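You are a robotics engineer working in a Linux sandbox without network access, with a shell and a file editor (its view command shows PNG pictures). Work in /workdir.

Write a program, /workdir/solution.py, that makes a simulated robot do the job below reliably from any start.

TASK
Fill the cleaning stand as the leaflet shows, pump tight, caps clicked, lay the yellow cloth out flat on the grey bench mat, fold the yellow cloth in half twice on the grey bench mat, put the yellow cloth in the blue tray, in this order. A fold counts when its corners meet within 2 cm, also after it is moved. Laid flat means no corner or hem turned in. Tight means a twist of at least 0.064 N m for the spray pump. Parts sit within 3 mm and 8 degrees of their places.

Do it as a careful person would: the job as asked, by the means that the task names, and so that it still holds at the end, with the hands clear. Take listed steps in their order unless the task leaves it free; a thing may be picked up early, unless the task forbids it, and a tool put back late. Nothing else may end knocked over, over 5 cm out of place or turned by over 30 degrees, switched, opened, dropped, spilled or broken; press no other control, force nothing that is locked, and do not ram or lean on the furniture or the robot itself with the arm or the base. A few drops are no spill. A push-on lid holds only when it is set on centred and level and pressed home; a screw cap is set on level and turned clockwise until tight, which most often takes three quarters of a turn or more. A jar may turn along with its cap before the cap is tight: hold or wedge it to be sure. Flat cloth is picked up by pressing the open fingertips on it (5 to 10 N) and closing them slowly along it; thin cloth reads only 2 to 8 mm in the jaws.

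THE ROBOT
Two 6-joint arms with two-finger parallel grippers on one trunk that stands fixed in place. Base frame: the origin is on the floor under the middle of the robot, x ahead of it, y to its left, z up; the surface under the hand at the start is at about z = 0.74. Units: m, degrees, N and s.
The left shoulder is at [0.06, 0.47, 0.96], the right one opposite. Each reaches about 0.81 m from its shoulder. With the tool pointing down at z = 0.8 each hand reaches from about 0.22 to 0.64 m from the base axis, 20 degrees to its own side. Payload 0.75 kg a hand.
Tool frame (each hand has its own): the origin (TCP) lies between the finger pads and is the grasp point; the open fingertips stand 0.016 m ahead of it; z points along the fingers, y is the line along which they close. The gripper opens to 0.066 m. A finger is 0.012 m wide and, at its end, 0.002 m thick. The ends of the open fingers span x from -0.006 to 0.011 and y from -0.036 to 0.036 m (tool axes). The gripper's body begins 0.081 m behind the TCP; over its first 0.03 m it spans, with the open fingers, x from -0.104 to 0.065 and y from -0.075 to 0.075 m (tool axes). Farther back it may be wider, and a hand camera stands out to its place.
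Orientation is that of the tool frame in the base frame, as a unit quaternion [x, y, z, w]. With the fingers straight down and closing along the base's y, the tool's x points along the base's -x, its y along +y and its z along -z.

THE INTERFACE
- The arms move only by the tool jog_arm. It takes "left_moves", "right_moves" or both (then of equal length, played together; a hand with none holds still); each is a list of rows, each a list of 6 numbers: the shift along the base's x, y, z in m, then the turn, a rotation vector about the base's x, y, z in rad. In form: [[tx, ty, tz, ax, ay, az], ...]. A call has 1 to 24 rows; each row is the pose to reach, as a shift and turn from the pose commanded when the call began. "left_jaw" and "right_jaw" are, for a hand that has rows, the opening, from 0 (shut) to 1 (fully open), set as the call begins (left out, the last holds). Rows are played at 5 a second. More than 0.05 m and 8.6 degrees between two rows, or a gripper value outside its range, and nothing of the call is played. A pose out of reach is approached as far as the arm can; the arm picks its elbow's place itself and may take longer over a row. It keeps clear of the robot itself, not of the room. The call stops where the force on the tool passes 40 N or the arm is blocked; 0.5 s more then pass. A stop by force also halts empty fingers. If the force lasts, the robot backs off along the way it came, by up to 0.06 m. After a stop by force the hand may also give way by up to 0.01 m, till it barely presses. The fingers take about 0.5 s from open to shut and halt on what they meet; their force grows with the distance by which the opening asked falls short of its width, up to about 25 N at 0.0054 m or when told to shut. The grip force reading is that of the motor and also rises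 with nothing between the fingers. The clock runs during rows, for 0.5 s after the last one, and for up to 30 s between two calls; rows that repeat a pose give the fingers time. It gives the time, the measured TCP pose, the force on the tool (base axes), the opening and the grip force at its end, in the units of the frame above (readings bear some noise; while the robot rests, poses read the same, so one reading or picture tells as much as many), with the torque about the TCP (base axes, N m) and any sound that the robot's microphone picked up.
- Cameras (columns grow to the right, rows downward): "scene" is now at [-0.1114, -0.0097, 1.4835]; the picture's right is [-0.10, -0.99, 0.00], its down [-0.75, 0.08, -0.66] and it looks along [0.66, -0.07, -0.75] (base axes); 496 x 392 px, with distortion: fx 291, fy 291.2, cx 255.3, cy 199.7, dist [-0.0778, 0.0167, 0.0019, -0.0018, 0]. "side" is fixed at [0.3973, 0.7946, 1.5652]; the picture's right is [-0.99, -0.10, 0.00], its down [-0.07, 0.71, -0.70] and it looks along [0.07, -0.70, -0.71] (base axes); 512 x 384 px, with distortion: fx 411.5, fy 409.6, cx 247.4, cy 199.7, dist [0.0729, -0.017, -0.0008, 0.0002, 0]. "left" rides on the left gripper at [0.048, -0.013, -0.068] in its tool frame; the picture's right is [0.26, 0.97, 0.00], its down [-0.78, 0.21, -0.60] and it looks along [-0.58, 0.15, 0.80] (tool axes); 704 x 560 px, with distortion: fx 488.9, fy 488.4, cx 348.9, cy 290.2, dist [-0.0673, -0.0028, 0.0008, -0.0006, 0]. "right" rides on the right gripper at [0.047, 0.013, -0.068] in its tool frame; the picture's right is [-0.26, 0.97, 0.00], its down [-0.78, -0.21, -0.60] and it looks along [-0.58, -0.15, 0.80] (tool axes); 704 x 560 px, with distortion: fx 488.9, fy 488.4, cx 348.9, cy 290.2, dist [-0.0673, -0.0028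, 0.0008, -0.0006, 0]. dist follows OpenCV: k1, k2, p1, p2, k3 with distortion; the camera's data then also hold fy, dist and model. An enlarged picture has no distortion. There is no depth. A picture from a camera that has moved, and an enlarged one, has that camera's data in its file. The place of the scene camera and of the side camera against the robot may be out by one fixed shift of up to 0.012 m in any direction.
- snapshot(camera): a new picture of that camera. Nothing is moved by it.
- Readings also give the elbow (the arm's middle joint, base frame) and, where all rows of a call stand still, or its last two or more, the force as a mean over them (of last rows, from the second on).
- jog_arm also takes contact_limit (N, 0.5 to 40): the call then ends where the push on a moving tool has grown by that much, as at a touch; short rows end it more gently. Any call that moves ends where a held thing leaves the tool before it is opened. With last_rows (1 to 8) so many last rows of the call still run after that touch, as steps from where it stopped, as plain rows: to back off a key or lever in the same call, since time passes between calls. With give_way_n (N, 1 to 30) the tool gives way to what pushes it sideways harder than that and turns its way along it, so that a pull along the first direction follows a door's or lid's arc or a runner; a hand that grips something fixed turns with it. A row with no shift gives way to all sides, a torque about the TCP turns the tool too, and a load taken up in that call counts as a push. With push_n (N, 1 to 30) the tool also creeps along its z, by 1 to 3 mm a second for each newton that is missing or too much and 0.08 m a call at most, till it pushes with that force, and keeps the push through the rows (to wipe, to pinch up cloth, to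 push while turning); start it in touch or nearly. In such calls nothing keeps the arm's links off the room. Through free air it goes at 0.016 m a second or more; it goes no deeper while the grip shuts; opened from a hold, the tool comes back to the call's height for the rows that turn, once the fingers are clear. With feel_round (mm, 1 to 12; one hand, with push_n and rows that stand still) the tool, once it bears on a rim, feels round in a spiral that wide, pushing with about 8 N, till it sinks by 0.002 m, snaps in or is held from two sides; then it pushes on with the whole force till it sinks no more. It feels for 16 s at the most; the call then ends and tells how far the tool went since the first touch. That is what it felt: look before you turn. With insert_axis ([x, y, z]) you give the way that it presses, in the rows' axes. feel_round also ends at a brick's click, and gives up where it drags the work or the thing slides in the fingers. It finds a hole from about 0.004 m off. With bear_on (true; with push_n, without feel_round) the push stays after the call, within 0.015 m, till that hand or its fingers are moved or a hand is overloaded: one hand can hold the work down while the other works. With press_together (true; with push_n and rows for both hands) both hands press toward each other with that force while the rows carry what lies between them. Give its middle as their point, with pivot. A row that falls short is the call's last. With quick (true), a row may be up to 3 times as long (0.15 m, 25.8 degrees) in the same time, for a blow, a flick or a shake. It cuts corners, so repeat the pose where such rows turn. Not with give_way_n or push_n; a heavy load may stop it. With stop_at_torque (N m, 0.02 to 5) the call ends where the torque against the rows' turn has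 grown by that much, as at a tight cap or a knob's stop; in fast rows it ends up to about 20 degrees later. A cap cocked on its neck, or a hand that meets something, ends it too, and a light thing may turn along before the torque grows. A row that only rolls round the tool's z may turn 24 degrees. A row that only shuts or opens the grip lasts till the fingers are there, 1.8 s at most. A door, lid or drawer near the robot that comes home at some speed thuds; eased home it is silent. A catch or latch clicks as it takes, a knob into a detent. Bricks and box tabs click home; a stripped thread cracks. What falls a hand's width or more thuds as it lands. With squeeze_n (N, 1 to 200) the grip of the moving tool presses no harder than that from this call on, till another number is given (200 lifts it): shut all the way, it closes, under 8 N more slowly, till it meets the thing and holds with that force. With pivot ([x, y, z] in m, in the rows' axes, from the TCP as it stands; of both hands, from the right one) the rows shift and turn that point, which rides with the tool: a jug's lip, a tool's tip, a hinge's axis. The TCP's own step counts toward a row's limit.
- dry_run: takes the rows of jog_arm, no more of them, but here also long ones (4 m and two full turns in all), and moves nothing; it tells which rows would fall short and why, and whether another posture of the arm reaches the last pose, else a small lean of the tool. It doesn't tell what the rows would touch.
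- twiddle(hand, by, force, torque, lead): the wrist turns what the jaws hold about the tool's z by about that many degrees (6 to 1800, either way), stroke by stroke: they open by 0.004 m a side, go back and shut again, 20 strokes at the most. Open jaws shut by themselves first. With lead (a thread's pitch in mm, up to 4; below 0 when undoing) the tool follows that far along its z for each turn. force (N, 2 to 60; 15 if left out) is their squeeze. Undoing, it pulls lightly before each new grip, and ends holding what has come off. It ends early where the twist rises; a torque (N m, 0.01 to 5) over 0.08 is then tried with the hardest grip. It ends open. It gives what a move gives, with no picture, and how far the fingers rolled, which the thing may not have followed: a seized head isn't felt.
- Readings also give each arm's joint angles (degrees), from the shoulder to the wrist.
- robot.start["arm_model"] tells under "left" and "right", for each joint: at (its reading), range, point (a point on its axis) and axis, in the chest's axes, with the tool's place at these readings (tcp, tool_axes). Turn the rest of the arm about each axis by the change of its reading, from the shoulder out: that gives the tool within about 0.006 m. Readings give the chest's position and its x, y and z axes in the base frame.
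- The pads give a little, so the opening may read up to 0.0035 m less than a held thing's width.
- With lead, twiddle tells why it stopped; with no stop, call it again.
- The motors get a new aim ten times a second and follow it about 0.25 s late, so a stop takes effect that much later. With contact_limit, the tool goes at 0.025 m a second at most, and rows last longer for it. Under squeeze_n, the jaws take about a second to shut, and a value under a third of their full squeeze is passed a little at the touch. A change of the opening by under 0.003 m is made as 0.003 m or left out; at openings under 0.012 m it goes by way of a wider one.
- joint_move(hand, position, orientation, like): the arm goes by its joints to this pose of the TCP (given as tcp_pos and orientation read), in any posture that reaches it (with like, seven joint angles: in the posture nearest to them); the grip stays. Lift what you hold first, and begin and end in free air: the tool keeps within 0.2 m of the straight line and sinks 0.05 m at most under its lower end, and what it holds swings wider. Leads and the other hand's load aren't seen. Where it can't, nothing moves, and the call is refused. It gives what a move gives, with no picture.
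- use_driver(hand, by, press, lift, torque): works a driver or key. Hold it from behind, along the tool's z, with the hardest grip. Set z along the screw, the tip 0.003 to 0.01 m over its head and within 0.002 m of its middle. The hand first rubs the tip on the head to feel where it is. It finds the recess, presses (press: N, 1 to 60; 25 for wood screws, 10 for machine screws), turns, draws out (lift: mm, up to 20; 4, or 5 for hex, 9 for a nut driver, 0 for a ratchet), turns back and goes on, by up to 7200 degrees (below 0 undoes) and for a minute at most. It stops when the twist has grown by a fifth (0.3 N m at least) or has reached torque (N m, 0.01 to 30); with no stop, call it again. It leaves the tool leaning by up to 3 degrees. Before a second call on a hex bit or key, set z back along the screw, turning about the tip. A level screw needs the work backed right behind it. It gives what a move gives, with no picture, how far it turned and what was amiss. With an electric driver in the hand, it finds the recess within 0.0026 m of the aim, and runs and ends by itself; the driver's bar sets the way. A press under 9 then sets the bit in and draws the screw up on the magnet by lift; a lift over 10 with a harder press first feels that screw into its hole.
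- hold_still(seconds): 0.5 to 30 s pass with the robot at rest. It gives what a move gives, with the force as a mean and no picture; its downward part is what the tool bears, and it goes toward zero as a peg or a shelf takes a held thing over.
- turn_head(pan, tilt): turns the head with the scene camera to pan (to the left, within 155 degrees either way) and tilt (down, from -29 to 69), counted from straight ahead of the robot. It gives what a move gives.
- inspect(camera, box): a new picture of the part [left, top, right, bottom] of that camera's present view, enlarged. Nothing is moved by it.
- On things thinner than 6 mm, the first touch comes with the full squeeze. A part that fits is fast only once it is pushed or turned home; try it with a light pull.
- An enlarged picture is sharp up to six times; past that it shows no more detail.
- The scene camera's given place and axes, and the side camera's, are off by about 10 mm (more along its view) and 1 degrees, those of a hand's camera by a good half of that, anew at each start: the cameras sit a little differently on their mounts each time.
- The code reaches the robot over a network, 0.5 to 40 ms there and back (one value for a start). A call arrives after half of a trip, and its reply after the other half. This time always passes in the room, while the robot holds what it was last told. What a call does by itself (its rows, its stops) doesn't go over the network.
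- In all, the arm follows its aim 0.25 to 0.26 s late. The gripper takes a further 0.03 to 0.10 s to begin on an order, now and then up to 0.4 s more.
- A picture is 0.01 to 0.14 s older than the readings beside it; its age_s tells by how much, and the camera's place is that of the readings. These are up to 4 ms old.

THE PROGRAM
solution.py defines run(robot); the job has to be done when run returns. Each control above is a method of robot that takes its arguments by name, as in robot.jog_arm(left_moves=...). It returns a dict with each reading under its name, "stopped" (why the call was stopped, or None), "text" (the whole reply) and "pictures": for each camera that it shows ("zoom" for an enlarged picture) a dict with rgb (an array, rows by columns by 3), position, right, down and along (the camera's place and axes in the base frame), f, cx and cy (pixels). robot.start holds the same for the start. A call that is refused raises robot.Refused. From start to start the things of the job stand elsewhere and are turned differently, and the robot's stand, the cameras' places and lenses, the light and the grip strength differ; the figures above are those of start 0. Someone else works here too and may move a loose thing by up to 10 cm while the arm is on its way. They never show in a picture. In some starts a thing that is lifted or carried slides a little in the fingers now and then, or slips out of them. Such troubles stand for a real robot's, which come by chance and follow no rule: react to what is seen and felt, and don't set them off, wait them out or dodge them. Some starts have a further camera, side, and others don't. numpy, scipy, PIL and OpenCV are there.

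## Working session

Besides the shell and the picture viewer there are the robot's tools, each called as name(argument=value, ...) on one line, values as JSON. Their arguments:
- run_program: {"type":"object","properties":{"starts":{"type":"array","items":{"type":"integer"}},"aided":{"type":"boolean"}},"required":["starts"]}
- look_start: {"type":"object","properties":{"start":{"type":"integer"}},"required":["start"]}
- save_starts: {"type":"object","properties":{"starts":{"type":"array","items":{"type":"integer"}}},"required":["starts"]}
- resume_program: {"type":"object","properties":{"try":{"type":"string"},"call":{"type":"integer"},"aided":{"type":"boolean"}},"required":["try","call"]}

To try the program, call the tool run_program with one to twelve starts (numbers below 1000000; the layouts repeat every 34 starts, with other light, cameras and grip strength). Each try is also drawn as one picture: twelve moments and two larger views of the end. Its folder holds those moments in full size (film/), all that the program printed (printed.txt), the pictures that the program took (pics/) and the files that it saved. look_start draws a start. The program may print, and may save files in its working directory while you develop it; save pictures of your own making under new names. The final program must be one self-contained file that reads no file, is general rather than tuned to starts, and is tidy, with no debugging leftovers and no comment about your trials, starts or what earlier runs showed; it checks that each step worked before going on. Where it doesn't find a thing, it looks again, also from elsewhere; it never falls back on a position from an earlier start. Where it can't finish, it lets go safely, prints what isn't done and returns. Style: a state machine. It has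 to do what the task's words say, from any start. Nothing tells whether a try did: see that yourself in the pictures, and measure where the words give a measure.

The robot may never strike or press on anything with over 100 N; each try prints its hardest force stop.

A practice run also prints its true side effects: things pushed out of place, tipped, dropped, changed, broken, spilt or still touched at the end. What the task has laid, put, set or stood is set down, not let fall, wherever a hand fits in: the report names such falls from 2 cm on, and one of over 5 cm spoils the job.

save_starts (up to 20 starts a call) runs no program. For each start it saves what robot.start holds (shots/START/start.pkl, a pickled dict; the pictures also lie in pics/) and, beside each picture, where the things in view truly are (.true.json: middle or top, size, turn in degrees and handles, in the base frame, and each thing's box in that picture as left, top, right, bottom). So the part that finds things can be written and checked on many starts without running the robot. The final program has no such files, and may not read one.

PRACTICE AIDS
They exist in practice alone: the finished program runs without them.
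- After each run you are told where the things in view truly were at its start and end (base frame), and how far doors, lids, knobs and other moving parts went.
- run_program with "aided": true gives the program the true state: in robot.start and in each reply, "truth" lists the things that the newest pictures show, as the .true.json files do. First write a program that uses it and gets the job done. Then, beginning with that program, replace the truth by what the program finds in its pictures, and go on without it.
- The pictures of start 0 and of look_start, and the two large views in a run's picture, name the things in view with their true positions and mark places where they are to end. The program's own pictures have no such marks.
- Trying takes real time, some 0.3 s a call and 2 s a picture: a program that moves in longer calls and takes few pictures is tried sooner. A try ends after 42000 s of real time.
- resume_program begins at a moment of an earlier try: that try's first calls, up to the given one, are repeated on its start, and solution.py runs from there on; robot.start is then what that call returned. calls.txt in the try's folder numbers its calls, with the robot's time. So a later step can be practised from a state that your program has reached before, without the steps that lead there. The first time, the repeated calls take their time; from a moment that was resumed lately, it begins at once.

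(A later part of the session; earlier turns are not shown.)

```bash
cd /workdir; cat parts/p90_job.py
```

```text
# ---------------------------------------------------------------- the state machine

STEPS = [("mount", "spray bottle"), ("mount", "spray pump"), ("tighten", "spray pump"), ("mount", "blue cap"),
         ("click", "blue cap"), ("mount", "dust brush"), ("mount", "swab tube"), ("mount", "green cap"),
         ("click", "green cap"), ("mount", "dust blower")]
CLOTH_STEPS = ["lay the cloth out flat", "fold the cloth", "fold the cloth again", "put the cloth in the tray"]
MOST_TRIES = {"survey": 3, "mount": 7, "tighten": 8, "click": 2, "spread": 24, "fold": 10, "stow": 5, "recover": 40}


def folds_shown(outline):
    """How many neat folds the cloth has by its outline, or None if it has no neat shape."""
    quad = outline.quad()
    sides, fill = sides_of(quad), outline.area / area_of(quad)
    note("  SHAPE", sides * 1e3, length(quad[:2] - quad[2:]) * 1e3, "fill %.3f area %.3f" % (fill, outline.area / 0.09),
         [round(c.quality, 1) for c in outline.corners])
    wide, deep = sides[::2], sides[1::2]
    if fill > 0.94 and sides.min() > 0.277 and sides.max() < 0.32:
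        return 0
    if fill > 0.9 and wide.min() > 0.27 and wide.max() < 0.325 and deep.min() > 0.12 and deep.max() < 0.175:
        return 1
    if fill > 0.88 and sides.min() > 0.115 and sides.max() < 0.185:
        return 2
    return None


class Job:
    """Each state does one thing, checks it and returns the next state; any trouble leads to recover."""

    def __init__(self, robot):
        self.cell = Cell(robot)
        self.bench = Bench(self.cell)
        self.fitter, self.folder = Fitter(self.bench), Folder(self.bench)
        self.tries, self.fastened = Counter(), set()
        self.name, self.transfer, self.outline = None, None, None
        self.surveyed, self.folds_made, self.cloth_done = False, 0, 0
        self.resume = self.survey

    def run(self):
        state = self.survey
        while state:
            try:
                note("STATE", state.__name__, self.name)
                state = state()
            except Trouble as trouble:
                note(f"Trouble in {state.__name__}: {trouble}.")
                state = self.recover if self.may_try("recover") else self.finish

    def may_try(self, action, name=None):
        self.tries[action, name] += 1
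        return self.tries[action, name] <= MOST_TRIES[action]

    def is_done(self, action, name):
        return name in (self.bench.mounted if action == "mount" else self.fastened)

    def survey(self):
        if not self.may_try("survey"):
            return self.finish
        for hand in HANDS:
            self.cell.anchor(hand, PARKED[hand])
        self.bench.survey()
        probe("survey")
        self.resume = self.choose
        return self.choose

    def choose(self):
        """The first step at the stand that is still to be done and may still be tried."""
        self.fastened &= self.bench.mounted
        for action, name in STEPS:
            base = MOUNTS[name][0] if action == "mount" else name
            if not self.is_done(action, name) and base in self.bench.mounted | {"stand"} and self.may_try(action, name):
                self.name = name
                return {"mount": self.fetch, "tighten": self.tighten, "click": self.click}[action]
        self.resume = self.judge_cloth
        return self.judge_cloth

    def fetch(self):
        """Pick the part up; if that hand cannot mount it so, put it where it can be taken better."""
        fitter, bench = self.fitter, self.bench
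        if self.name not in bench.things:
            self.search()
        self.transfer, direct = fitter.plan(self.name)
        between = self.transfer.place.tool * self.transfer.grip.held
        fitter.pick(self.transfer)
        if direct:
            return self.mount
        fitter.set_down(self.transfer.place.tool, between)
        return self.choose

    def search(self):
        """Look for a missing part with the hands' cameras, over another stretch of the mat each time."""
        self.fitter.park()
        stretch = (0.2, 0.45, 0.1, 0.65)[self.tries["mount", self.name] % 4]
        self.bench.refresh(self.bench.look_round(self.bench.mat_point(0.26, stretch)))
        if self.name not in self.bench.things:
            raise Trouble(f"the {self.name} is not in sight")

    def mount(self):
        fitter, name = self.fitter, self.name
        fitter.carry(self.transfer.place.tool.shifted(UP * (entry_of(name) + 0.025)))
        seat = fitter.insert()
        fitter.let_go(self.transfer.grip.opening(0.009))
        fitter.check_mount(name, seat)
        probe("mounted", name)
        if name.endswith("cap") and "snap" in self.cell.heard:
            self.fastened.add(name)
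        return self.choose

    def tighten(self):
        fitter = self.fitter
        fitter.tighten(wedge=min(8 + self.tries["tighten", self.name], 13))
        down = fitter.screwed_down()
        note("  screwed", fitter.feels_tight(), down * 1e3)
        probe("mounted", self.name)
        if fitter.feels_tight():
            fitter.twists.clear()
            if down > THREAD_TRAVEL:
                self.fastened.add(self.name)
        return self.choose

    def click(self):
        fitter, name = self.fitter, self.name
        clicked = fitter.press_home(name)
        fitter.check_mount(name, seat_of(name, self.bench.things[MOUNTS[name][0]]))
        probe("mounted", name)
        if clicked:
            self.fastened.add(name)
        return self.choose

    def judge_cloth(self):
        """Look how far the cloth has got; only folds that were made from the flat count."""
        self.outline = self.folder.look(2 ** self.folds_made)
        probe("judge")
        folds = folds_shown(self.outline)
        if folds is None or folds > self.folds_made:
            self.cloth_done = self.folds_made = 0
            return self.spread if self.may_try("spread") else self.finish
        self.cloth_done = folds + 1
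        if folds < 2:
            return self.fold if self.may_try("fold") else self.finish
        self.bench.locate("tray", [self.cell.view("scene", self.bench.things["tray"].pose.p, 0.25)]) if False else None
        if np.abs(self.bench.things["tray"].pose.local(self.outline.points)[:, :2]).max() < 0.107:
            self.cloth_done = len(CLOTH_STEPS)
            return self.finish
        return self.stow if self.may_try("stow") else self.finish

    def spread(self):
        self.folder.open_up(self.outline, boldness=min(0.15 * (self.tries["spread", None] - 1), 1.0))
        return self.judge_cloth

    def fold(self):
        self.folds_made = self.cloth_done
        (self.folder.fold_first if self.folds_made == 1 else self.folder.fold_second)(self.outline)
        return self.judge_cloth

    def stow(self):
        self.folder.stow(self.outline)
        return self.judge_cloth

    def let_go_safely(self):
        self.folder.put_down()
        self.fitter.put_back()
        for hand in HANDS:
            self.fitter.withdraw(hand)

    def recover(self):
        """Empty the hands, take them out of the way, and look where things are now."""
        self.let_go_safely()
        if self.resume == self.choose:
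            self.bench.refresh()
        return self.resume

    def finish(self):
        try:
            self.let_go_safely()
        except Trouble as trouble:
            note(f"The hands are not clear: {trouble}.")
        left = [f"{action} the {name}" for action, name in STEPS if not self.is_done(action, name)]
        left += CLOTH_STEPS[self.cloth_done:]
        note("Not done: " + ", ".join(left) + "." if left else "The job is done.")


def run(robot):
    Job(robot).run()
```

```bash
cd /workdir; cat parts/p85_cloth.py
```

```text
# ---------------------------------------------------------------- holding the cloth

TIP = Pose(FINGERTIP, np.eye(3))
PEEK = Pose([0.05, 0, -0.09], np.eye(3))
# How far a hand with the cloth in it may lean outward from its shoulder and sideways, the least first.
LEANS = sorted(itertools.product(np.arange(-24, 77, 4) * DEG, np.arange(-32, 33, 8) * DEG),
               key=lambda lean: np.hypot(lean[0], 1.5 * lean[1]))
SIDE = {"left": 1, "right": -1}
AHEAD, LEFT = np.eye(3)[:2]
ARMS_GAP = 0.035


class Pinch:
    """A hold on a hem: one fingertip starts just outside it, the other one a bite inside."""

    def __init__(self, hem, inward, bite, layers=1):
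        self.inward, self.bite, self.layers, self.opening = inward, bite, layers, bite + 0.008
        self.spot = at_height(hem + inward * (bite - self.opening / 2), TABLE)
        self.cost, self.tool, self.yaw, self.pinned = np.inf, None, 0.0, None

    def tool_at(self, yaw, tilt):
        """The tool with its open fingertips on the table, the outer one lower by the cloth's thickness."""
        R = tool_down(yaw, tilt)
        R = turn(np.cross(self.closing(R), UP) * (self.layers * LAYER - 0.001) / self.opening) @ R
        return Pose(at_height(self.spot - R @ FINGERTIP, TABLE + fingertip_drop(R, self.opening)), R)

    def closing(self, R):
        """The way from the outer finger to the inner one."""
        return R[:, 1] * np.sign(R[:, 1] @ self.inward)

    def shift(self, shift):
        self.spot, self.tool = self.spot + at_height(shift, 0), self.tool.shifted(at_height(shift, 0))


class Holder(Mover):
    """Takes hold of the cloth, carries it and lets it go."""

    def __init__(self, bench):
        super().__init__(bench)
        self.holding = []

    def look(self, layers=1):
        """The cloth's whole outline, with the hands out of the way."""
        self.park()
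        rough = Outline(self.cell.view("scene"))
        view = self.cell.view("scene", rough.points, 0.04)
        self.bench.mark_cloth([view])
        return Outline(view, layers)

    def tip(self, hand):
        return self.cell.arms[hand].pose * TIP

    def arms_gap(self, poses, width):
        """How far the arms keep apart, both truly and as the robot reckons it from its readings."""
        if len(poses) < 2:
            return np.inf
        read = {hand: forward(hand, inverse(hand, poses[hand]) - self.cell.calibration.offsets(hand)) for hand in HANDS}
        skins = [[arm_skin(hand, both[hand], width) for hand in HANDS] for both in (poses, read)]
        return min(cKDTree(left).query(right)[0].min() for left, right in skins)

    def plan_pinch(self, hand, pinch, most_skew, end=None):
        """Give the pinch the best tool pose there is; end is a place and a turn that the wrist has to get to."""
        ways = [(abs(tilt) + abs(skew) * 45 / most_skew, bearing(pinch.inward) + (skew + flip) * DEG, tilt * DEG)
                for skew in range(-most_skew, most_skew + 1, 15) for flip in (-90, 90) for tilt in range(-24, 45, 4)]
        for cost, yaw, tilt in sorted(ways):
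            tool = pinch.tool_at(yaw, tilt)
            if cost < pinch.cost and all(within_reach(hand, pose, 20 * DEG) for pose in (tool, tool * PEEK)):
                cost += posture_cost(hand, tool)
                if end:
                    first, last = inverse(hand, tool)[5], inverse(hand, Pose(end[0], tool_down(yaw + end[1])))[5]
                    cost += abs(last) / DEG / 10 + 1000 * (abs(last) > 150 * DEG or abs(last - first) > np.pi)
                if cost < min(pinch.cost, 500):
                    room = self.bench.arm_room(hand, tool, pinch.opening, ["cloth"])
                    cost += 15 * (room < 0.005)
                    if room > 0.001 and cost < pinch.cost:
                        pinch.cost, pinch.tool, pinch.yaw = cost, tool, yaw
        return pinch

    def held_at(self, hand, tip, R):
        """The tool with its fingertips there that leans least from R, within reach and clear of the things."""
        outward = unit(at_height(tip - SHOULDER[hand], 0))
        for out, aside in LEANS:
            pose = Pose(tip, turn(np.cross(outward, UP) * out + outward * aside) @ R) * TIP.inverse()
            if (within_reach(hand, pose, 22 * DEG) and 16 * DEG < inverse(hand, pose)[4] < 116 * DEG
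                    and self.bench.arm_room(hand, pose, 0.025, ["cloth"]) > 0.003):
                return pose
        raise Trouble(f"the {hand} hand cannot hold the cloth where it has to")

    def posed(self, pinches, tips, turning=0.0, upright=True):
        """Tool poses that have the pinched spots at these places, turned by that much."""
        poses = {hand: self.held_at(hand, tips[hand], rot_z(turning) @ (tool_down(pinch.yaw) if upright else pinch.tool.R))
                 for hand, pinch in pinches.items()}
        if self.arms_gap(poses, 0.01) < ARMS_GAP:
            raise Trouble("the hands would come too near each other")
        return poses

    def sweep(self, waypoints, step=0.03):
        """Lead the fingertips straight from one set of tool poses to the next, and check that they keep the cloth."""
        arms = self.cell.arms
        paths = {hand: [arms[hand].pose] for hand in waypoints[0]}
        for poses in waypoints:
            legs = {hand: (path[-1] * TIP, poses[hand] * TIP) for hand, path in paths.items()}
            shares = max((eased(start.offset_to(end), step) for start, end in legs.values()), key=len)
            for hand, (start, end) in legs.items():
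                paths[hand] += [start.toward(end, share) * TIP.inverse() for share in shares]
        self.cell.follow({hand: path[1:] for hand, path in paths.items()})
        note("  swept", [(hand, (arms[hand].pose.p - path[-1].p) * 1e3, arms[hand].width) for hand, path in paths.items()])
        if any(arms[hand].width < 0.0008 for hand in self.holding):
            raise Trouble("the cloth has slipped out of the fingers")

    def peek(self, pinches):
        """Go above the pinches with open fingers; returns the outline that each hand's camera sees."""
        self.park(set(HANDS) - set(pinches))
        self.travel({hand: pinch.tool * PEEK for hand, pinch in pinches.items()}, JAW_SPAN)
        return {hand: Outline(self.cell.view(hand), pinch.layers) for hand, pinch in pinches.items()}

    def take(self, pinches):
        """Press the open fingertips on the cloth, close them along it and lift it a little."""
        cell, arms = self.cell, self.cell.arms
        above = {z: {hand: pinch.tool.shifted(UP * z * MM) for hand, pinch in pinches.items()} for z in (70, 35, 20, 1)}
        cell.move_both(above[70], 0.03, {hand: pinch.opening for hand, pinch in pinches.items()}, squeeze_n=200)
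        self.sweep([above[20]], 0.02)
        self.sweep([above[1]], 0.008)
        self.press_down(pinches)
        for hand, pinch in pinches.items():
            pinch.pinned = self.tip(hand).p + pinch.closing(arms[hand].pose.R) * arms[hand].width / 2
        self.holding = list(pinches)
        self.close_slowly(pinches)
        note("  pinched", [(hand, (arms[hand].pose.p - pinches[hand].tool.p) * 1e3, arms[hand].width) for hand in pinches])
        self.sweep([above[35]], 0.015)
        for hand in pinches:
            if not arms[hand].anchored:
                cell.anchor(hand, arms[hand].pose.shifted(UP * 0.015))
        probe("taken")

    def press_down(self, pinches):
        """Push harder, a few newtons at a time, till the fingertips are down and sink no more."""
        arms, pressing = self.cell.arms, list(pinches)
        for _ in range(4):
            before = {hand: arms[hand].pose.p[2] for hand in pressing}
            self.cell.play({hand: [arms[hand].aim + arms[hand].pushing(-UP * 4)] for hand in pressing})
            note("  press", [(hand, (arms[hand].pose.p - pinches[hand].tool.p) * 1e3, arms[hand].force) for hand in pressing])
            pressing = [hand for hand in pressing if arms[hand].force[2] < 12
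                        and not before[hand] - 0.0015 < arms[hand].pose.p[2] < pinches[hand].tool.p[2] + 0.002]
            if not pressing:
                break

    def close_slowly(self, pinches):
        for share in (0.65, 0.3, 0):
            self.cell.grip({hand: pinch.opening * share for hand, pinch in pinches.items()}, 1 if share else 2)

    def let_go(self, outward=np.zeros(3)):
        """Open the fingers, stroke the held hem that way, and lift them off."""
        hands = self.holding
        self.cell.grip({hand: self.cell.arms[hand].width + 0.018 for hand in hands}, 2, squeeze_n=200)
        self.holding = []
        tips = {hand: self.tip(hand) for hand in hands}
        self.sweep([{hand: self.held_at(hand, tip.p + shift, tip.R) for hand, tip in tips.items()}
                    for shift in (outward + UP * 0.008, outward + UP * 0.07)], 0.02)

    def put_down(self):
        """Lower whatever is held of the cloth, clear of the things if that can be done, and let go of it."""
        hands, self.holding = [hand for hand in self.holding if self.cell.arms[hand].width > 0.0008], []
        if hands:
            tips = {hand: self.tip(hand) for hand in hands}
            self.sweep([{hand: self.held_at(hand, at_height(tip.p, TABLE + 0.03), tip.R) for hand, tip in tips.items()}])
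            self.holding = hands
            self.let_go()


# ---------------------------------------------------------------- spreading the cloth

BITE, BESIDE = 0.035, 0.016
HANGING = CLOTH_SIDE - BITE


def turning_to_square(left, right):
    """How far two corners have to be turned to lie side by side."""
    return wrap(np.pi / 2 - bearing(left.place - right.place))


def laying_line(start, end, hanging):
    """Distances along the table and heights through which a hanging cloth is laid down taut, with a drag at first."""
    slack = max(start - end - hanging - 0.02, 0)
    return [(start, hanging + 0.002), (start - 0.028, hanging - 0.01), (start - slack - 0.06, hanging - 0.04),
            (end + 0.06, 0.06), (end, 0.014)]


class Spreader(Holder):
    """Gets the cloth flat by hanging it from two corners, or by drawing one corner out."""

    def __init__(self, bench):
        super().__init__(bench)
        self.chance = np.random.default_rng(0)

    def work_place(self):
        """The middle of the near hem, for a cloth that lies clear of the things and near to both hands."""
        bench = self.bench
        steps = np.linspace(0, CLOTH_SIDE, 16)
        square = np.array([[x, y - CLOTH_SIDE / 2, 0.01] for x in steps for y in steps])
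        nearest, tray = max(bench.mat_point(0.008, 0)[0], PLATFORM_EDGE[0] + 0.085), bench.things["tray"].pose.p
        places = [np.array([nearest + x, tray[1] + y, TABLE]) for x in (0, 0.01) for y in np.arange(0.24, 0.42, 0.005)]
        return max(places, key=lambda place: min(bench.room(square + place, ["cloth"]).min(), 0.04)
                   - 0.05 * abs(place[1]) + 0.02 * place[0])

    def choices(self, outline, place, stuck):
        """The corners and pairs of corners by which to take the cloth, each with its worth, the best first."""
        def trust(corner):
            return 0.1 + 0.9 * corner.quality

        options = []
        for corner in outline.corners:
            pull = at_height(place + LEFT * 0.13 - corner.place, 0)
            gain = ramp(length(pull), 0.03, 0.1) * (1 - 0.5 * unit(pull) @ corner.inward) / 1.5
            options.append((trust(corner) * (1 + corner.sharpness if stuck else 0.25 * gain + 0.02), (corner,)))
        for pair in itertools.permutations(outline.corners, 2):
            if 0.12 < length(pair[0].place - pair[1].place) < 0.33:
                run = min(outline.run_between(*pair), outline.run_between(*pair[::-1]))
                ease = 1 - 0.15 * abs(turning_to_square(*pair)) - (pair[0].place[0] + pair[1].place[0]) / 2 + place[0]
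                options.append((trust(pair[0]) * trust(pair[1]) * ease * (0.1 + np.exp(-((run - CLOTH_SIDE) / 0.07) ** 2)), pair))
        return options

    def open_up(self, outline, boldness, stuck):
        """Do the likeliest thing to get the cloth flat; with more boldness, unlikelier things get their turn."""
        place = self.work_place()
        options = [(worth * np.exp(boldness * self.chance.normal()), corners)
                   for worth, corners in self.choices(outline, place, stuck)]
        for worth, corners in sorted(options, key=lambda option: -option[0]):
            try:
                pinches, waypoints = self.plan_hang(place, *corners) if len(corners) == 2 else self.plan_drag(place, *corners, stuck)
            except Trouble:
                continue
            note("  ACTION", worth, [(c.place[:2], c.quality) for c in corners], {h: p.cost for h, p in pinches.items()}, "stuck", stuck)
            for (hand, near), corner in zip(self.peek(pinches).items(), corners):
                tip = corner.place + corner.inward * 0.006
                seen = near.height_on_ray(outline.view.pose.p, tip)
                if seen is None:
                    raise Trouble("the cloth is not where it was")
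                pinches[hand].shift(seen - tip)
            self.take(pinches)
            self.sweep(waypoints)
            if len(corners) == 2:
                self.lay_out(pinches, place, turning_to_square(*corners))
            return self.let_go(-AHEAD * 0.01)
        raise Trouble("no corner of the cloth is within reach")

    def plan_drag(self, place, corner, stuck):
        """One hand draws a corner to the near left of the work place; a stuck cloth is hung and turned on the way."""
        goal = place + [0.035, 0.125, 0.014]
        bite = self.chance.uniform(0.02, 0.03) if stuck else 0.044
        far = place + [0.25, -0.12, 0] if stuck else corner.place
        turning = wrap(bearing(far - goal) - bearing(corner.inward))
        turning = wrap(2 * turning + np.pi) / 2 if stuck else np.clip(turning, -70 * DEG, 70 * DEG)
        options = {hand: self.plan_pinch(hand, Pinch(corner.place, corner.inward, bite), 15 if stuck else 90, (goal, turning))
                   for hand in HANDS}
        hand = min(HANDS, key=lambda hand: options[hand].cost)
        if not options[hand].tool:
            raise Trouble("the corner is out of reach")
        pinches, spot = {hand: options[hand]}, options[hand].spot
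        if stuck:
            middle = place + AHEAD * 0.15
            stations = [((spot + middle) / 2 + UP * 0.2, 0), (middle + UP * 0.42, 0.5), (far + UP * 0.4, 1),
                        (far + (goal - far) * 0.3 + UP * 0.27, 1), (goal, 1)]
        else:
            rise = 0.03 + 0.12 * ramp(unit(goal - spot) @ corner.inward, 0, 0.7)
            stations = [(spot + (goal - spot) * share + UP * z, share) for share, z in ((0.2, rise), (0.6, rise), (1, 0))]
        return pinches, [self.posed(pinches, {hand: tip}, turning * share) for tip, share in stations]

    def plan_hang(self, place, *pair):
        """Both hands lift a corner each, and bring them side by side over the work place."""
        turning, along = turning_to_square(*pair), unit(pair[0].place - pair[1].place)
        if abs(turning) > 125 * DEG:
            raise Trouble("the arms would cross")
        pinches = {}
        for hand, corner in zip(HANDS, pair):
            hem = corner.edges[np.argmax(corner.edges @ along * -SIDE[hand])]
            inward = np.cross(hem, UP) * np.sign(np.cross(hem, UP) @ corner.inward)
            pinch = Pinch(corner.place + (corner.inward @ hem) * hem * BESIDE * 1.4, inward, BITE)
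            pinches[hand] = self.plan_pinch(hand, pinch, 90, (place + LEFT * SIDE[hand] * 0.135, turning))
        if not all(pinch.tool for pinch in pinches.values()) or ARMS_GAP > min(
                self.arms_gap({hand: pinches[hand].tool * back for hand in HANDS}, JAW_SPAN) for back in (UNTURNED, PEEK)):
            raise Trouble("the corners are out of reach")
        start, gap = (pinches["left"].spot + pinches["right"].spot) / 2, length(pinches["left"].spot - pinches["right"].spot)
        waypoints = []
        for share, z in ((0, 0.12), (0.3, 0.2), (0.65, 0.27), (1, HANGING + 0.055)):
            middle, half = start + (place + AHEAD * 0.15 - start) * share + UP * z, (gap + (0.22 - gap) * share) / 2
            tips = {hand: middle + rot_z(turning * share) @ along * SIDE[hand] * half for hand in HANDS}
            waypoints.append(self.posed(pinches, tips, turning * share))
        self.plan_lay(pinches, place, 0.13, turning)
        return pinches, waypoints

    def level_with(self, pinches, place, half, turning, ahead, z):
        """Tool poses for a hem that hangs square to the work place."""
        return self.posed(pinches, {hand: place + [ahead, SIDE[hand] * half, z] for hand in HANDS}, turning)

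    def plan_lay(self, pinches, place, half, turning):
        """The way on which the hanging cloth is laid down toward the robot, from as far ahead as there is room."""
        hem = np.outer(np.linspace(-1, 1, 16) * CLOTH_SIDE / 2, LEFT) + place + UP * 0.01
        for ahead in np.arange(0.36, 0.265, -0.01):
            if self.bench.room(hem + AHEAD * ahead, ["cloth", "tray"]).min() > 0.008:
                spots = [(ahead, HANGING + 0.03)] + laying_line(ahead, min(BITE, ahead - 0.28), HANGING)
                try:
                    return [self.level_with(pinches, place, half, turning, *spot) for spot in spots]
                except Trouble:
                    continue
        raise Trouble("there is no room to lay the cloth out")

    def half_gap(self):
        return length(self.tip("left").p - self.tip("right").p) / 2

    def pull_taut(self, pinches, place, turning):
        """Take the hands apart till the cloth holds them back; returns whether it did within one side's length."""
        lags = []
        for half in np.arange(0.117, CLOTH_SIDE / 2 + 0.005, 0.007):
            self.sweep([self.level_with(pinches, place, half, turning, 0.15, HANGING + 0.055)])
            lags.append(half - self.half_gap())
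            note("  stretch", half * 2e3, self.half_gap() * 2e3)
            if lags[-1] > min(min(lags) + 0.004, 0.009):
                return True
        return False

    def lay_out(self, pinches, place, turning):
        """Pull the held hem taut and lay the cloth down; corners that prove to be opposite are not laid side by side."""
        taut = self.pull_taut(pinches, place, turning)
        probe("hang")
        if not taut:
            self.cell.grip({"right": 0.04}, 2)
            self.holding, pinches = ["left"], {"left": pinches["left"]}
            self.park(["right"])
            stations = [(0.15, 0.08, 0.42), (0.22, -0.05, 0.4), (0.16, 0, 0.27), (0.035, 0.125, 0.014)]
            return self.sweep([self.posed(pinches, {"left": place + station}, turning) for station in stations])
        waypoints = self.plan_lay(pinches, place, self.half_gap() - 0.001, turning)
        note("  lay from", (waypoints[0]["left"] * TIP).p[0] - place[0])
        self.sweep(waypoints[:1], 0.025)
        self.cell.grip(dict.fromkeys(HANDS, 0), 3)
        self.sweep(waypoints[1:], 0.015)
        probe("laid")


# ---------------------------------------------------------------- folding the cloth and putting it away

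FOLD_LIFT, FOLD_SLIDE = 0.19, 0.115
FOLD_BITE, FLAP_LOSS, STRIP_HOLD = 0.035, 0.003, 0.045
STACK_BITE = 0.052


class Folder(Spreader):
    """Folds the flat cloth corner to corner, and lays the folded cloth in the tray."""

    def __init__(self, bench):
        super().__init__(bench)
        self.open_sides = [AHEAD, -LEFT]

    def plan_fold(self, quad, holds, layers):
        """Pinches on the quad's first side; holds tells for each hand at which end, and how far from that corner."""
        along = unit(quad[1] - quad[0])
        inward, pinches = np.cross(UP, along), {}
        for hand, (end, beside) in holds.items():
            pinch = Pinch(quad[end] + along * beside * (1 - 2 * end), inward, FOLD_BITE, layers)
            pinches[hand] = self.plan_pinch(hand, pinch, 30)
            try:
                if pinch.tool:
                    last = self.held_at(hand, pinch.spot + inward * 0.16 + UP * 0.015, pinch.tool.R)
                    pinch.cost += angle_between(last.R[:, 2], pinch.tool.R[:, 2]) / DEG
            except Trouble:
                pinch.cost = np.inf
        return pinches

    def sight_corner(self, hand, outline, pinch, place, inward):
        """The corner that a pinch belongs to, as the hand's camera sees it; the pinch is moved along with it."""
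        seen = corner_near([outline], place, inward, 0.02)
        note("  corner", hand, None if seen is None else (seen - place) * 1e3)
        if seen is not None:
            pinch.shift(seen - place)
            return seen
        line = pinch.spot + np.outer(np.arange(-0.06, 0.02, 0.001), pinch.inward) + UP * pinch.layers * LAYER
        hem = line[outline.view.pick(outline.mask, outline.view.project(line)).argmax()]
        off = (hem - pinch.spot) @ pinch.inward + pinch.bite - pinch.opening / 2
        if abs(off) > 0.015:
            raise Trouble("the cloth is not where it was")
        pinch.shift(pinch.inward * off)
        return place + pinch.inward * off

    def sight_ends(self, guesses, reach, layers):
        """Where the ends of the side that lies on the table are; the hands' cameras go before the head's."""
        along = unit(guesses[1] - guesses[0])
        ways, found = [unit(along * side - np.cross(UP, along)) for side in (1, -1)], [None, None]
        for cameras in (self.holding, ["scene"]):
            if any(place is None for place in found):
                outlines = [Outline(self.cell.view(camera, *((guesses, 0.08) if camera == "scene" else ())), layers)
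                            for camera in cameras]
                found = [corner_near(outlines, guess, way, reach) if place is None else place
                         for place, guess, way in zip(found, guesses, ways)]
                note("  ends", cameras, [f if f is None else (f - g)[:2] * 1e3 for f, g in zip(found, guesses)])
        shifts = [place - guess for place, guess in zip(found, guesses) if place is not None]
        return np.array(found) if len(shifts) == 2 else guesses + sum(shifts)

    def fold(self, quad, holds, layers, short=0.0):
        """Take the quad's first side, lift it so that the opposite side slides nearer, and lay it on that."""
        pinches = self.plan_fold(quad, holds, layers)
        if max(pinch.cost for pinch in pinches.values()) == np.inf:
            raise Trouble("the hem is out of reach")
        note("  FOLD", {h: (p.cost, p.spot) for h, p in pinches.items()}, FOLD_BITE, holds)
        along = unit(quad[1] - quad[0])
        inward = np.cross(UP, along)
        corners = {hand: self.sight_corner(hand, near, pinches[hand], quad[holds[hand][0]],
                                           unit(inward + along * (1 - 2 * holds[hand][0])))
                   for hand, near in self.peek(pinches).items()}
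        self.take(pinches)
        flaps = {hand: pinch.pinned - corners[hand] for hand, pinch in pinches.items()}
        note("  flaps", {h: (f @ inward * 1e3, f @ along * 1e3) for h, f in flaps.items()})

        def short_of(ends, back, z):
            """Tool poses that far short of where the held corners would come to lie on the ends."""
            turning = wrap(bearing(ends[1] - ends[0]) - bearing(along))
            tips = {hand: ends[holds[hand][0]] + rot_z(turning) @ (along * (flap @ along) - inward * (flap @ inward - FLAP_LOSS + back + short))
                    for hand, flap in flaps.items()}
            return self.posed(pinches, {hand: at_height(tip, TABLE + z) for hand, tip in tips.items()}, turning, upright=False)

        lifted = {hand: pinch.spot + inward * 0.03 + UP * FOLD_LIFT for hand, pinch in pinches.items()}
        self.sweep([self.posed(pinches, lifted, upright=False)], 0.02)
        ends = self.sight_ends(quad[[3, 2]] - inward * FOLD_SLIDE, 0.06, layers)
        self.sweep([short_of(ends, 0.125 - short, 0.11), short_of(ends, 0.06, 0.08)], 0.015)
        ends = self.sight_ends(ends, 0.02, layers)
        self.sweep([short_of(ends, 0.012, 0.02 + 2 * layers * LAYER), short_of(ends, 0, 0.009 + 2 * layers * LAYER)], 0.012)
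        probe("folded")
        way = np.cross(UP, unit(ends[1] - ends[0]))
        self.let_go(way * 0.015)
        self.open_sides[layers - 1] = way

    def fold_first(self, outline):
        """Both hands bring the near hem to the far hem."""
        self.fold(outline.quad(), {"left": (0, BESIDE), "right": (1, BESIDE)}, 1)

    def fold_second(self, outline):
        """One hand brings one end of the folded strip to the other, and holds it near the open side to do so."""
        options = [(np.roll(outline.quad(), -first, 0), {hand: (end, STRIP_HOLD)}, extra)
                   for first, end, extra in ((3, 0, 0), (1, 1, 25)) for hand in HANDS]
        quad, holds, _ = min(options, key=lambda option: option[2] + sum(
            pinch.cost for pinch in self.plan_fold(*option[:2], 2).values()))
        self.fold(quad, holds, 2)

    def stow(self, outline):
        """Lift the folded cloth by its four corners and lay it down along the tray's diagonal."""
        quad, tray = outline.quad(), self.bench.things["tray"].pose
        corner = quad[(quad @ sum(self.open_sides)).argmax()]
        inward, diagonal = unit(quad.mean(0) - corner), 2 * length(quad.mean(0) - corner)
        way = max((tray.R @ heading(angle * DEG) for angle in range(45, 360, 90)), key=lambda way: -way @ inward)
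        turning = wrap(bearing(-way) - bearing(inward))
        pinch = self.plan_pinch("right", Pinch(corner, inward, STACK_BITE, 4), 15, (tray.p, turning))
        if not pinch.tool:
            raise Trouble("the folded cloth is out of reach")
        pinches, hanging = {"right": pinch}, diagonal - STACK_BITE
        waypoints = [self.posed(pinches, {"right": pinch.spot + inward * 0.03 + UP * (hanging + 0.05)})]
        line = [(0.125, hanging + 0.04)] + laying_line(0.125, STACK_BITE - 0.01 - diagonal / 2, hanging)
        waypoints += [self.posed(pinches, {"right": tray.p - way * back + UP * (z + 0.016)}, turning) for back, z in line]
        self.sight_corner("right", self.peek(pinches)["right"], pinch, corner, inward)
        self.take(pinches)
        self.sweep(waypoints[:1], 0.015)
        probe("stack up")
        self.sweep(waypoints[1:2], 0.02)
        self.sweep(waypoints[2:], 0.012)
        probe("stack down")
        self.let_go(way * 0.015)
        self.open_sides = [rot_z(turning) @ side for side in self.open_sides]
```

```bash
cd /workdir; cat parts/p00_base.py parts/p10_kin.py parts/p20_body.py
```

```text
"""Fill the cleaning stand, then flatten, fold and put away the yellow cloth.

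The program calibrates both arms and the cameras against each other, finds every thing by
fitting its shape to the pictures, and works through the job as a state machine in which
each state checks its own result. Lengths are in metres, angles in radians.
"""
import itertools
from collections import Counter

import cv2
import numpy as np
from scipy import ndimage
from scipy.optimize import least_squares
from scipy.spatial import cKDTree
from scipy.spatial.transform import Rotation

MM = 1e-3
DEG = np.pi / 180
UP = np.array([0.0, 0.0, 1.0])
TABLE = 0.74
HANDS = ("left", "right")


class Trouble(Exception):
    """A step did not work out; the state machine looks again and retries it."""


def note(*words):
    """Report progress."""
    print(*words)


def probe(*words):
    pass


# ---------------------------------------------------------------- geometry

def unit(v):
    v = np.asarray(v, float)
    return v / np.maximum(np.linalg.norm(v, axis=-1, keepdims=True), 1e-12)


def length(v):
    return np.linalg.norm(v, axis=-1)


def wrap(angle):
    return (angle + np.pi) % (2 * np.pi) - np.pi


def heading(angle):
    return np.array([np.cos(angle), np.sin(angle), 0.0])


def bearing(v):
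    return np.arctan2(v[1], v[0])


def at_height(point, z):
    return np.array([point[0], point[1], z])


def rot_y(a):
    c, s = np.cos(a), np.sin(a)
    return np.array([[c, 0, s], [0, 1, 0], [-s, 0, c]])


def rot_z(a):
    c, s = np.cos(a), np.sin(a)
    return np.array([[c, -s, 0], [s, c, 0], [0, 0, 1]])


def turn(rotvec):
    return cv2.Rodrigues(np.asarray(rotvec, float))[0]


def rotvec_of(matrix):
    return Rotation.from_matrix(matrix).as_rotvec()


def turn_between(a, b):
    """The shortest rotation that takes direction a to direction b."""
    axis = np.cross(a, b)
    return turn(unit(axis) * np.arctan2(length(axis), np.dot(a, b)))


def angle_between(a, b):
    return np.arctan2(length(np.cross(a, b)), np.dot(a, b))


def across(axis):
    """Two unit vectors at right angles to the axis and to each other."""
    first = unit(np.cross(axis, UP if abs(axis[2]) < 0.9 else [1.0, 0.0, 0.0]))
    return first, np.cross(axis, first)


def frame_along(way):
    return np.c_[(*across(unit(way)), unit(way))]


def tool_down(yaw, tilt=0.0):
    """Fingers down, leaning by tilt toward the heading yaw, along which the camera looks."""
    return rot_z(yaw) @ rot_y(-tilt) @ np.diag([-1.0, 1.0, -1.0])


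class Pose:
    """A place p and the axes R, as columns."""

    def __init__(self, p, R):
        self.p = np.array(p, float)
        self.R = np.array(R, float)

    def __mul__(self, other):
        return Pose(self.p + self.R @ other.p, self.R @ other.R)

    def inverse(self):
        return Pose(-self.R.T @ self.p, self.R.T)

    def world(self, points):
        return np.asarray(points) @ self.R.T + self.p

    def local(self, points):
        return (np.asarray(points) - self.p) @ self.R

    def shifted(self, shift):
        return Pose(self.p + shift, self.R)

    def nudged(self, six):
        """Shifted and turned along its own axes."""
        return self * Pose(six[:3], turn(six[3:]))

    def offset_to(self, other):
        """The shift and the rotation vector that lead to the other pose, in base axes."""
        return np.r_[other.p - self.p, rotvec_of(other.R @ self.R.T)]

    def toward(self, other, share):
        step = self.offset_to(other) * share
        return Pose(self.p + step[:3], turn(step[3:]) @ self.R)


# ---------------------------------------------------------------- pictures

class View:
    """A picture with the camera that took it: its lens, its pose, and the reading that this is based on."""

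    def __init__(self, picture, camera, basis, pose):
        self.rgb, self.camera, self.basis, self.pose = picture["rgb"], camera, basis, pose
        self.postures = {}
        self.focal = np.array([picture["f"], picture.get("fy", picture["f"])], float)
        self.centre = np.array([picture["cx"], picture["cy"]], float)
        self.dist = np.array(picture.get("dist", np.zeros(5)), float)
        self.size = np.array(self.rgb.shape[1::-1])
        self.hidden = np.zeros(self.rgb.shape[:2], bool)
        self.cache = {}

    def project(self, points):
        local = self.pose.local(points)
        flat = local[..., :2] / np.maximum(local[..., 2:], 1e-5)
        if self.dist.any():
            k1, k2, p1, p2, k3 = self.dist
            near = np.clip(flat, -1.1, 1.1)
            x, y = near[..., 0], near[..., 1]
            r2 = x * x + y * y
            gain = r2 * (k1 + r2 * (k2 + r2 * k3))
            flat = flat + np.stack([x * gain + 2 * p1 * x * y + p2 * (r2 + 2 * x * x),
                                    y * gain + 2 * p2 * x * y + p1 * (r2 + 2 * y * y)], -1)
        return flat * self.focal + self.centre

    def undistort(self, pixels):
        flat = (np.asarray(pixels, float) - self.centre) / self.focal
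        if not self.dist.any() or not flat.size:
            return flat
        return cv2.undistortPointsIter(flat.reshape(-1, 1, 2), np.eye(3), self.dist, None, None,
                                       (3, 12, 1e-7)).reshape(flat.shape)

    def rays(self, pixels):
        flat = self.undistort(pixels)
        return unit(np.concatenate([flat, np.ones_like(flat[..., :1])], -1) @ self.pose.R.T)

    def on_level(self, pixels, z):
        """Where the rays through these pixels meet the height z."""
        rays = self.rays(pixels)
        return self.pose.p + rays * ((z - self.pose.p[2]) / np.minimum(rays[..., 2], -0.15))[..., None]

    def shows(self, pixels, margin=0):
        """Which pixels lie in the picture and are not hidden by the robot."""
        inside = ((pixels >= margin) & (pixels <= self.size - 1 - margin)).all(-1)
        return inside & ~self.pick(self.hidden, pixels)

    def pick(self, image, pixels):
        at = np.clip(np.rint(pixels), 0, self.size - 1).astype(int)
        return image[at[..., 1], at[..., 0]]

    def pixel_size(self, point):
        return length(point - self.pose.p) / self.focal[0]


def sample(image, pixels):
    """The image's values at an array (rows, columns, 2) of places between pixels."""
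    at = np.ascontiguousarray(pixels, np.float32)
    return cv2.remap(image, at, None, cv2.INTER_LINEAR, borderMode=cv2.BORDER_REPLICATE)


def given_pose(picture):
    u, _, v = np.linalg.svd(np.c_[picture["right"], picture["down"], picture["along"]])
    return Pose(picture["position"], u @ v)


# ---------------------------------------------------------------- the arms' build

SHOULDER = {"left": np.array([0.06, 0.47, 0.96]), "right": np.array([0.06, -0.47, 0.96])}
UPPER_ARM, FOREARM, WRIST_TO_TCP = 0.30585, 0.3, 0.2
ELBOW_CRANK = 11.23 * DEG
JAW_SPAN = 0.066
CAMERA_MOUNT = {
    "left": Pose([0.0476, -0.0126, -0.0685], turn(np.array([-31.15, -23.96, 72.43]) * DEG)),
    "right": Pose([0.0476, 0.0126, -0.0683], turn(np.array([-25.63, -33.39, 100.81]) * DEG)),
}


def chain(hand, q):
    """The elbow, the wrist, the tool's pose and the joints' axes at the joint angles q."""
    waist = rot_z(q[0])
    upper = waist @ rot_y(q[1])
    fore = upper @ rot_y(q[2])
    rolled = fore @ rot_z(q[3])
    tool = rolled @ rot_y(q[4]) @ rot_z(q[5])
    elbow = SHOULDER[hand] + upper[:, 2] * UPPER_ARM
    wrist = elbow + fore[:, 2] * FOREARM
    axes = np.array([UP, waist[:, 1], waist[:, 1], fore[:, 2], rolled[:, 1], tool[:, 2]])
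    return elbow, wrist, Pose(wrist + tool[:, 2] * WRIST_TO_TCP, tool), axes


def forward(hand, q):
    return chain(hand, q)[2]


def jacobian(hand, q):
    elbow, wrist, tool, axes = chain(hand, q)
    pivots = np.array([SHOULDER[hand], SHOULDER[hand], elbow, wrist, wrist, wrist])
    return np.r_[np.cross(axes, tool.p - pivots).T, axes.T]


def inverse(hand, pose):
    """Joint angles for a tool pose, elbow up; the arm is straight where it falls short."""
    to_wrist = pose.p - pose.R[:, 2] * WRIST_TO_TCP - SHOULDER[hand]
    cosine = (to_wrist @ to_wrist - UPPER_ARM ** 2 - FOREARM ** 2) / (2 * UPPER_ARM * FOREARM)
    elbow = np.arccos(min(1.0, max(-1.0, cosine)))
    waist = bearing(to_wrist)
    shoulder = (np.arctan2(np.hypot(*to_wrist[:2]), to_wrist[2])
                - np.arctan2(FOREARM * np.sin(elbow), UPPER_ARM + FOREARM * np.cos(elbow)))
    m = (rot_z(waist) @ rot_y(shoulder + elbow)).T @ pose.R
    return np.array([waist, shoulder, elbow, np.arctan2(m[1, 2], m[0, 2]),
                     np.arccos(min(1.0, max(-1.0, m[2, 2]))), np.arctan2(m[2, 1], -m[2, 0])])


def read_joints(hand, reply):
    """The motors' angles, from the joint readings and the tool pose reading together."""
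    a = np.array(reply[hand + "_joint angles"]) * DEG
    side = -1 if hand == "left" else 1
    q = np.array([side * a[0], a[1] + ELBOW_CRANK, a[3] - ELBOW_CRANK, side * a[4], a[5], side * a[6]])
    read = Pose(reply[hand + "_tcp_pos"], Rotation.from_quat(reply[hand + "_orientation"]).as_matrix())
    weights = np.repeat([1 / (0.25 * MM), 1 / (0.06 * DEG)], 3)
    rows = np.r_[jacobian(hand, q) * weights[:, None], np.eye(6) / (0.03 * DEG)]
    misses = np.r_[forward(hand, q).offset_to(read) * weights, np.zeros(6)]
    return q + np.linalg.lstsq(rows, misses, rcond=None)[0]


# ---------------------------------------------------------------- the gripper's bulk

FINGER_SECTIONS = np.array([[16.3, -2, 9, 2], [-10, -11.5, 13, 14.5], [-45, -24, 19, 26], [-77, -22, 18, 22]]) * MM
GRIPPER_BOXES = np.array([[[-28, 28], [-75, 75], [-108, -77]], [[-108, -28], [-22, 22], [-135, -98]],
                          [[28, 66], [-27, 27], [-92, -67]], [[-38, 38], [-38, 38], [-228, -108]]]) * MM
FINGERTIP = np.array([0.0035, 0.0, 0.016])


def finger_pieces(width):
    """Both fingers as lists of eight corners, in the tool's axes."""
    return [np.array([[x, side * (width / 2 + y), z] for z, *xs, thick in FINGER_SECTIONS[k:k + 2]
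                      for x in xs for y in (0, thick)]) for k in range(3) for side in (-1, 1)]


def body_pieces():
    return [np.array(list(itertools.product(*box))) for box in GRIPPER_BOXES]


def skin(corners, spacing):
    """Points all over the surface of a piece with eight corners."""
    cube = corners.reshape(2, 2, 2, 3)
    shares = [np.linspace(0, 1, int(length(np.diff(cube, axis=k)).max() / spacing) + 2) for k in range(3)]
    grid = np.stack(np.meshgrid(*shares, indexing="ij"), -1).reshape(-1, 3)
    grid = grid[((grid == 0) | (grid == 1)).any(1)]
    weights = np.stack([1 - grid, grid], -1)
    return np.einsum("ni,nj,nk,ijkc->nc", weights[:, 0], weights[:, 1], weights[:, 2], cube)


BODY_SKIN = np.concatenate([skin(piece, 0.02) for piece in body_pieces()])
FINGER_SKIN = np.concatenate([skin(piece, 0.007 + 0.002 * k) for k, piece in enumerate(finger_pieces(0.002))])


def finger_skin(width):
    return FINGER_SKIN + np.outer(np.sign(FINGER_SKIN[:, 1]), [0, width / 2 - 0.001, 0])


def link_piece(start, end, radius):
    first, second = across(unit(end - start))
    return np.array([p + radius * (a * first + b * second) for p in (start, end) for a in (-1, 1) for b in (-1, 1)])


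FOREARM_SKIN = skin(link_piece(np.zeros(3), UP * FOREARM, 0.034), 0.05)


def arm_pieces(hand, q, width):
    """The fingers, the gripper's body, the forearm and the upper arm, in base axes."""
    elbow, wrist, tool, _ = chain(hand, q)
    return ([tool.world(piece) for piece in finger_pieces(width) + body_pieces()]
            + [link_piece(elbow, wrist, 0.036), link_piece(SHOULDER[hand], elbow, 0.05)])


def arm_skin(hand, pose, width):
    """Points on the fingers, then on the gripper's body and the forearm, with the tool at this pose."""
    elbow, wrist, _, _ = chain(hand, inverse(hand, pose))
    return np.r_[pose.world(np.r_[finger_skin(width), BODY_SKIN]), Pose(wrist, frame_along(elbow - wrist)).world(FOREARM_SKIN)]


def hide_pieces(view, pieces):
    """Mark the pixels that these convex pieces cover."""
    cover = np.zeros(view.hidden.shape, np.uint8)
    for piece in pieces:
        local = view.pose.local(skin(piece, 0.03))
        local = local[unit(local)[:, 2] > 0.25]
        if len(local) > 2:
            cv2.fillConvexPoly(cover, cv2.convexHull(np.rint(view.project(view.pose.world(local))).astype(np.int32)), 1)
    view.hidden = cv2.dilate(cover, np.ones((5, 5), np.uint8)) > 0


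def within_reach(hand, pose, bend=16 * DEG):
    """Whether the joints can take the tool there, with some room to their limits."""
    q = inverse(hand, pose)
    return (q[1] < 79 * DEG and bend < q[2] < 136 * DEG and abs(q[3]) < 150 * DEG
            and 10 * DEG < q[4] < 120 * DEG and abs(q[5]) < 166 * DEG)


def fingertip_drop(R, width):
    """How far the fingertips reach below the TCP."""
    return -(np.concatenate(finger_pieces(width)[:2]) @ R[2]).min()
```

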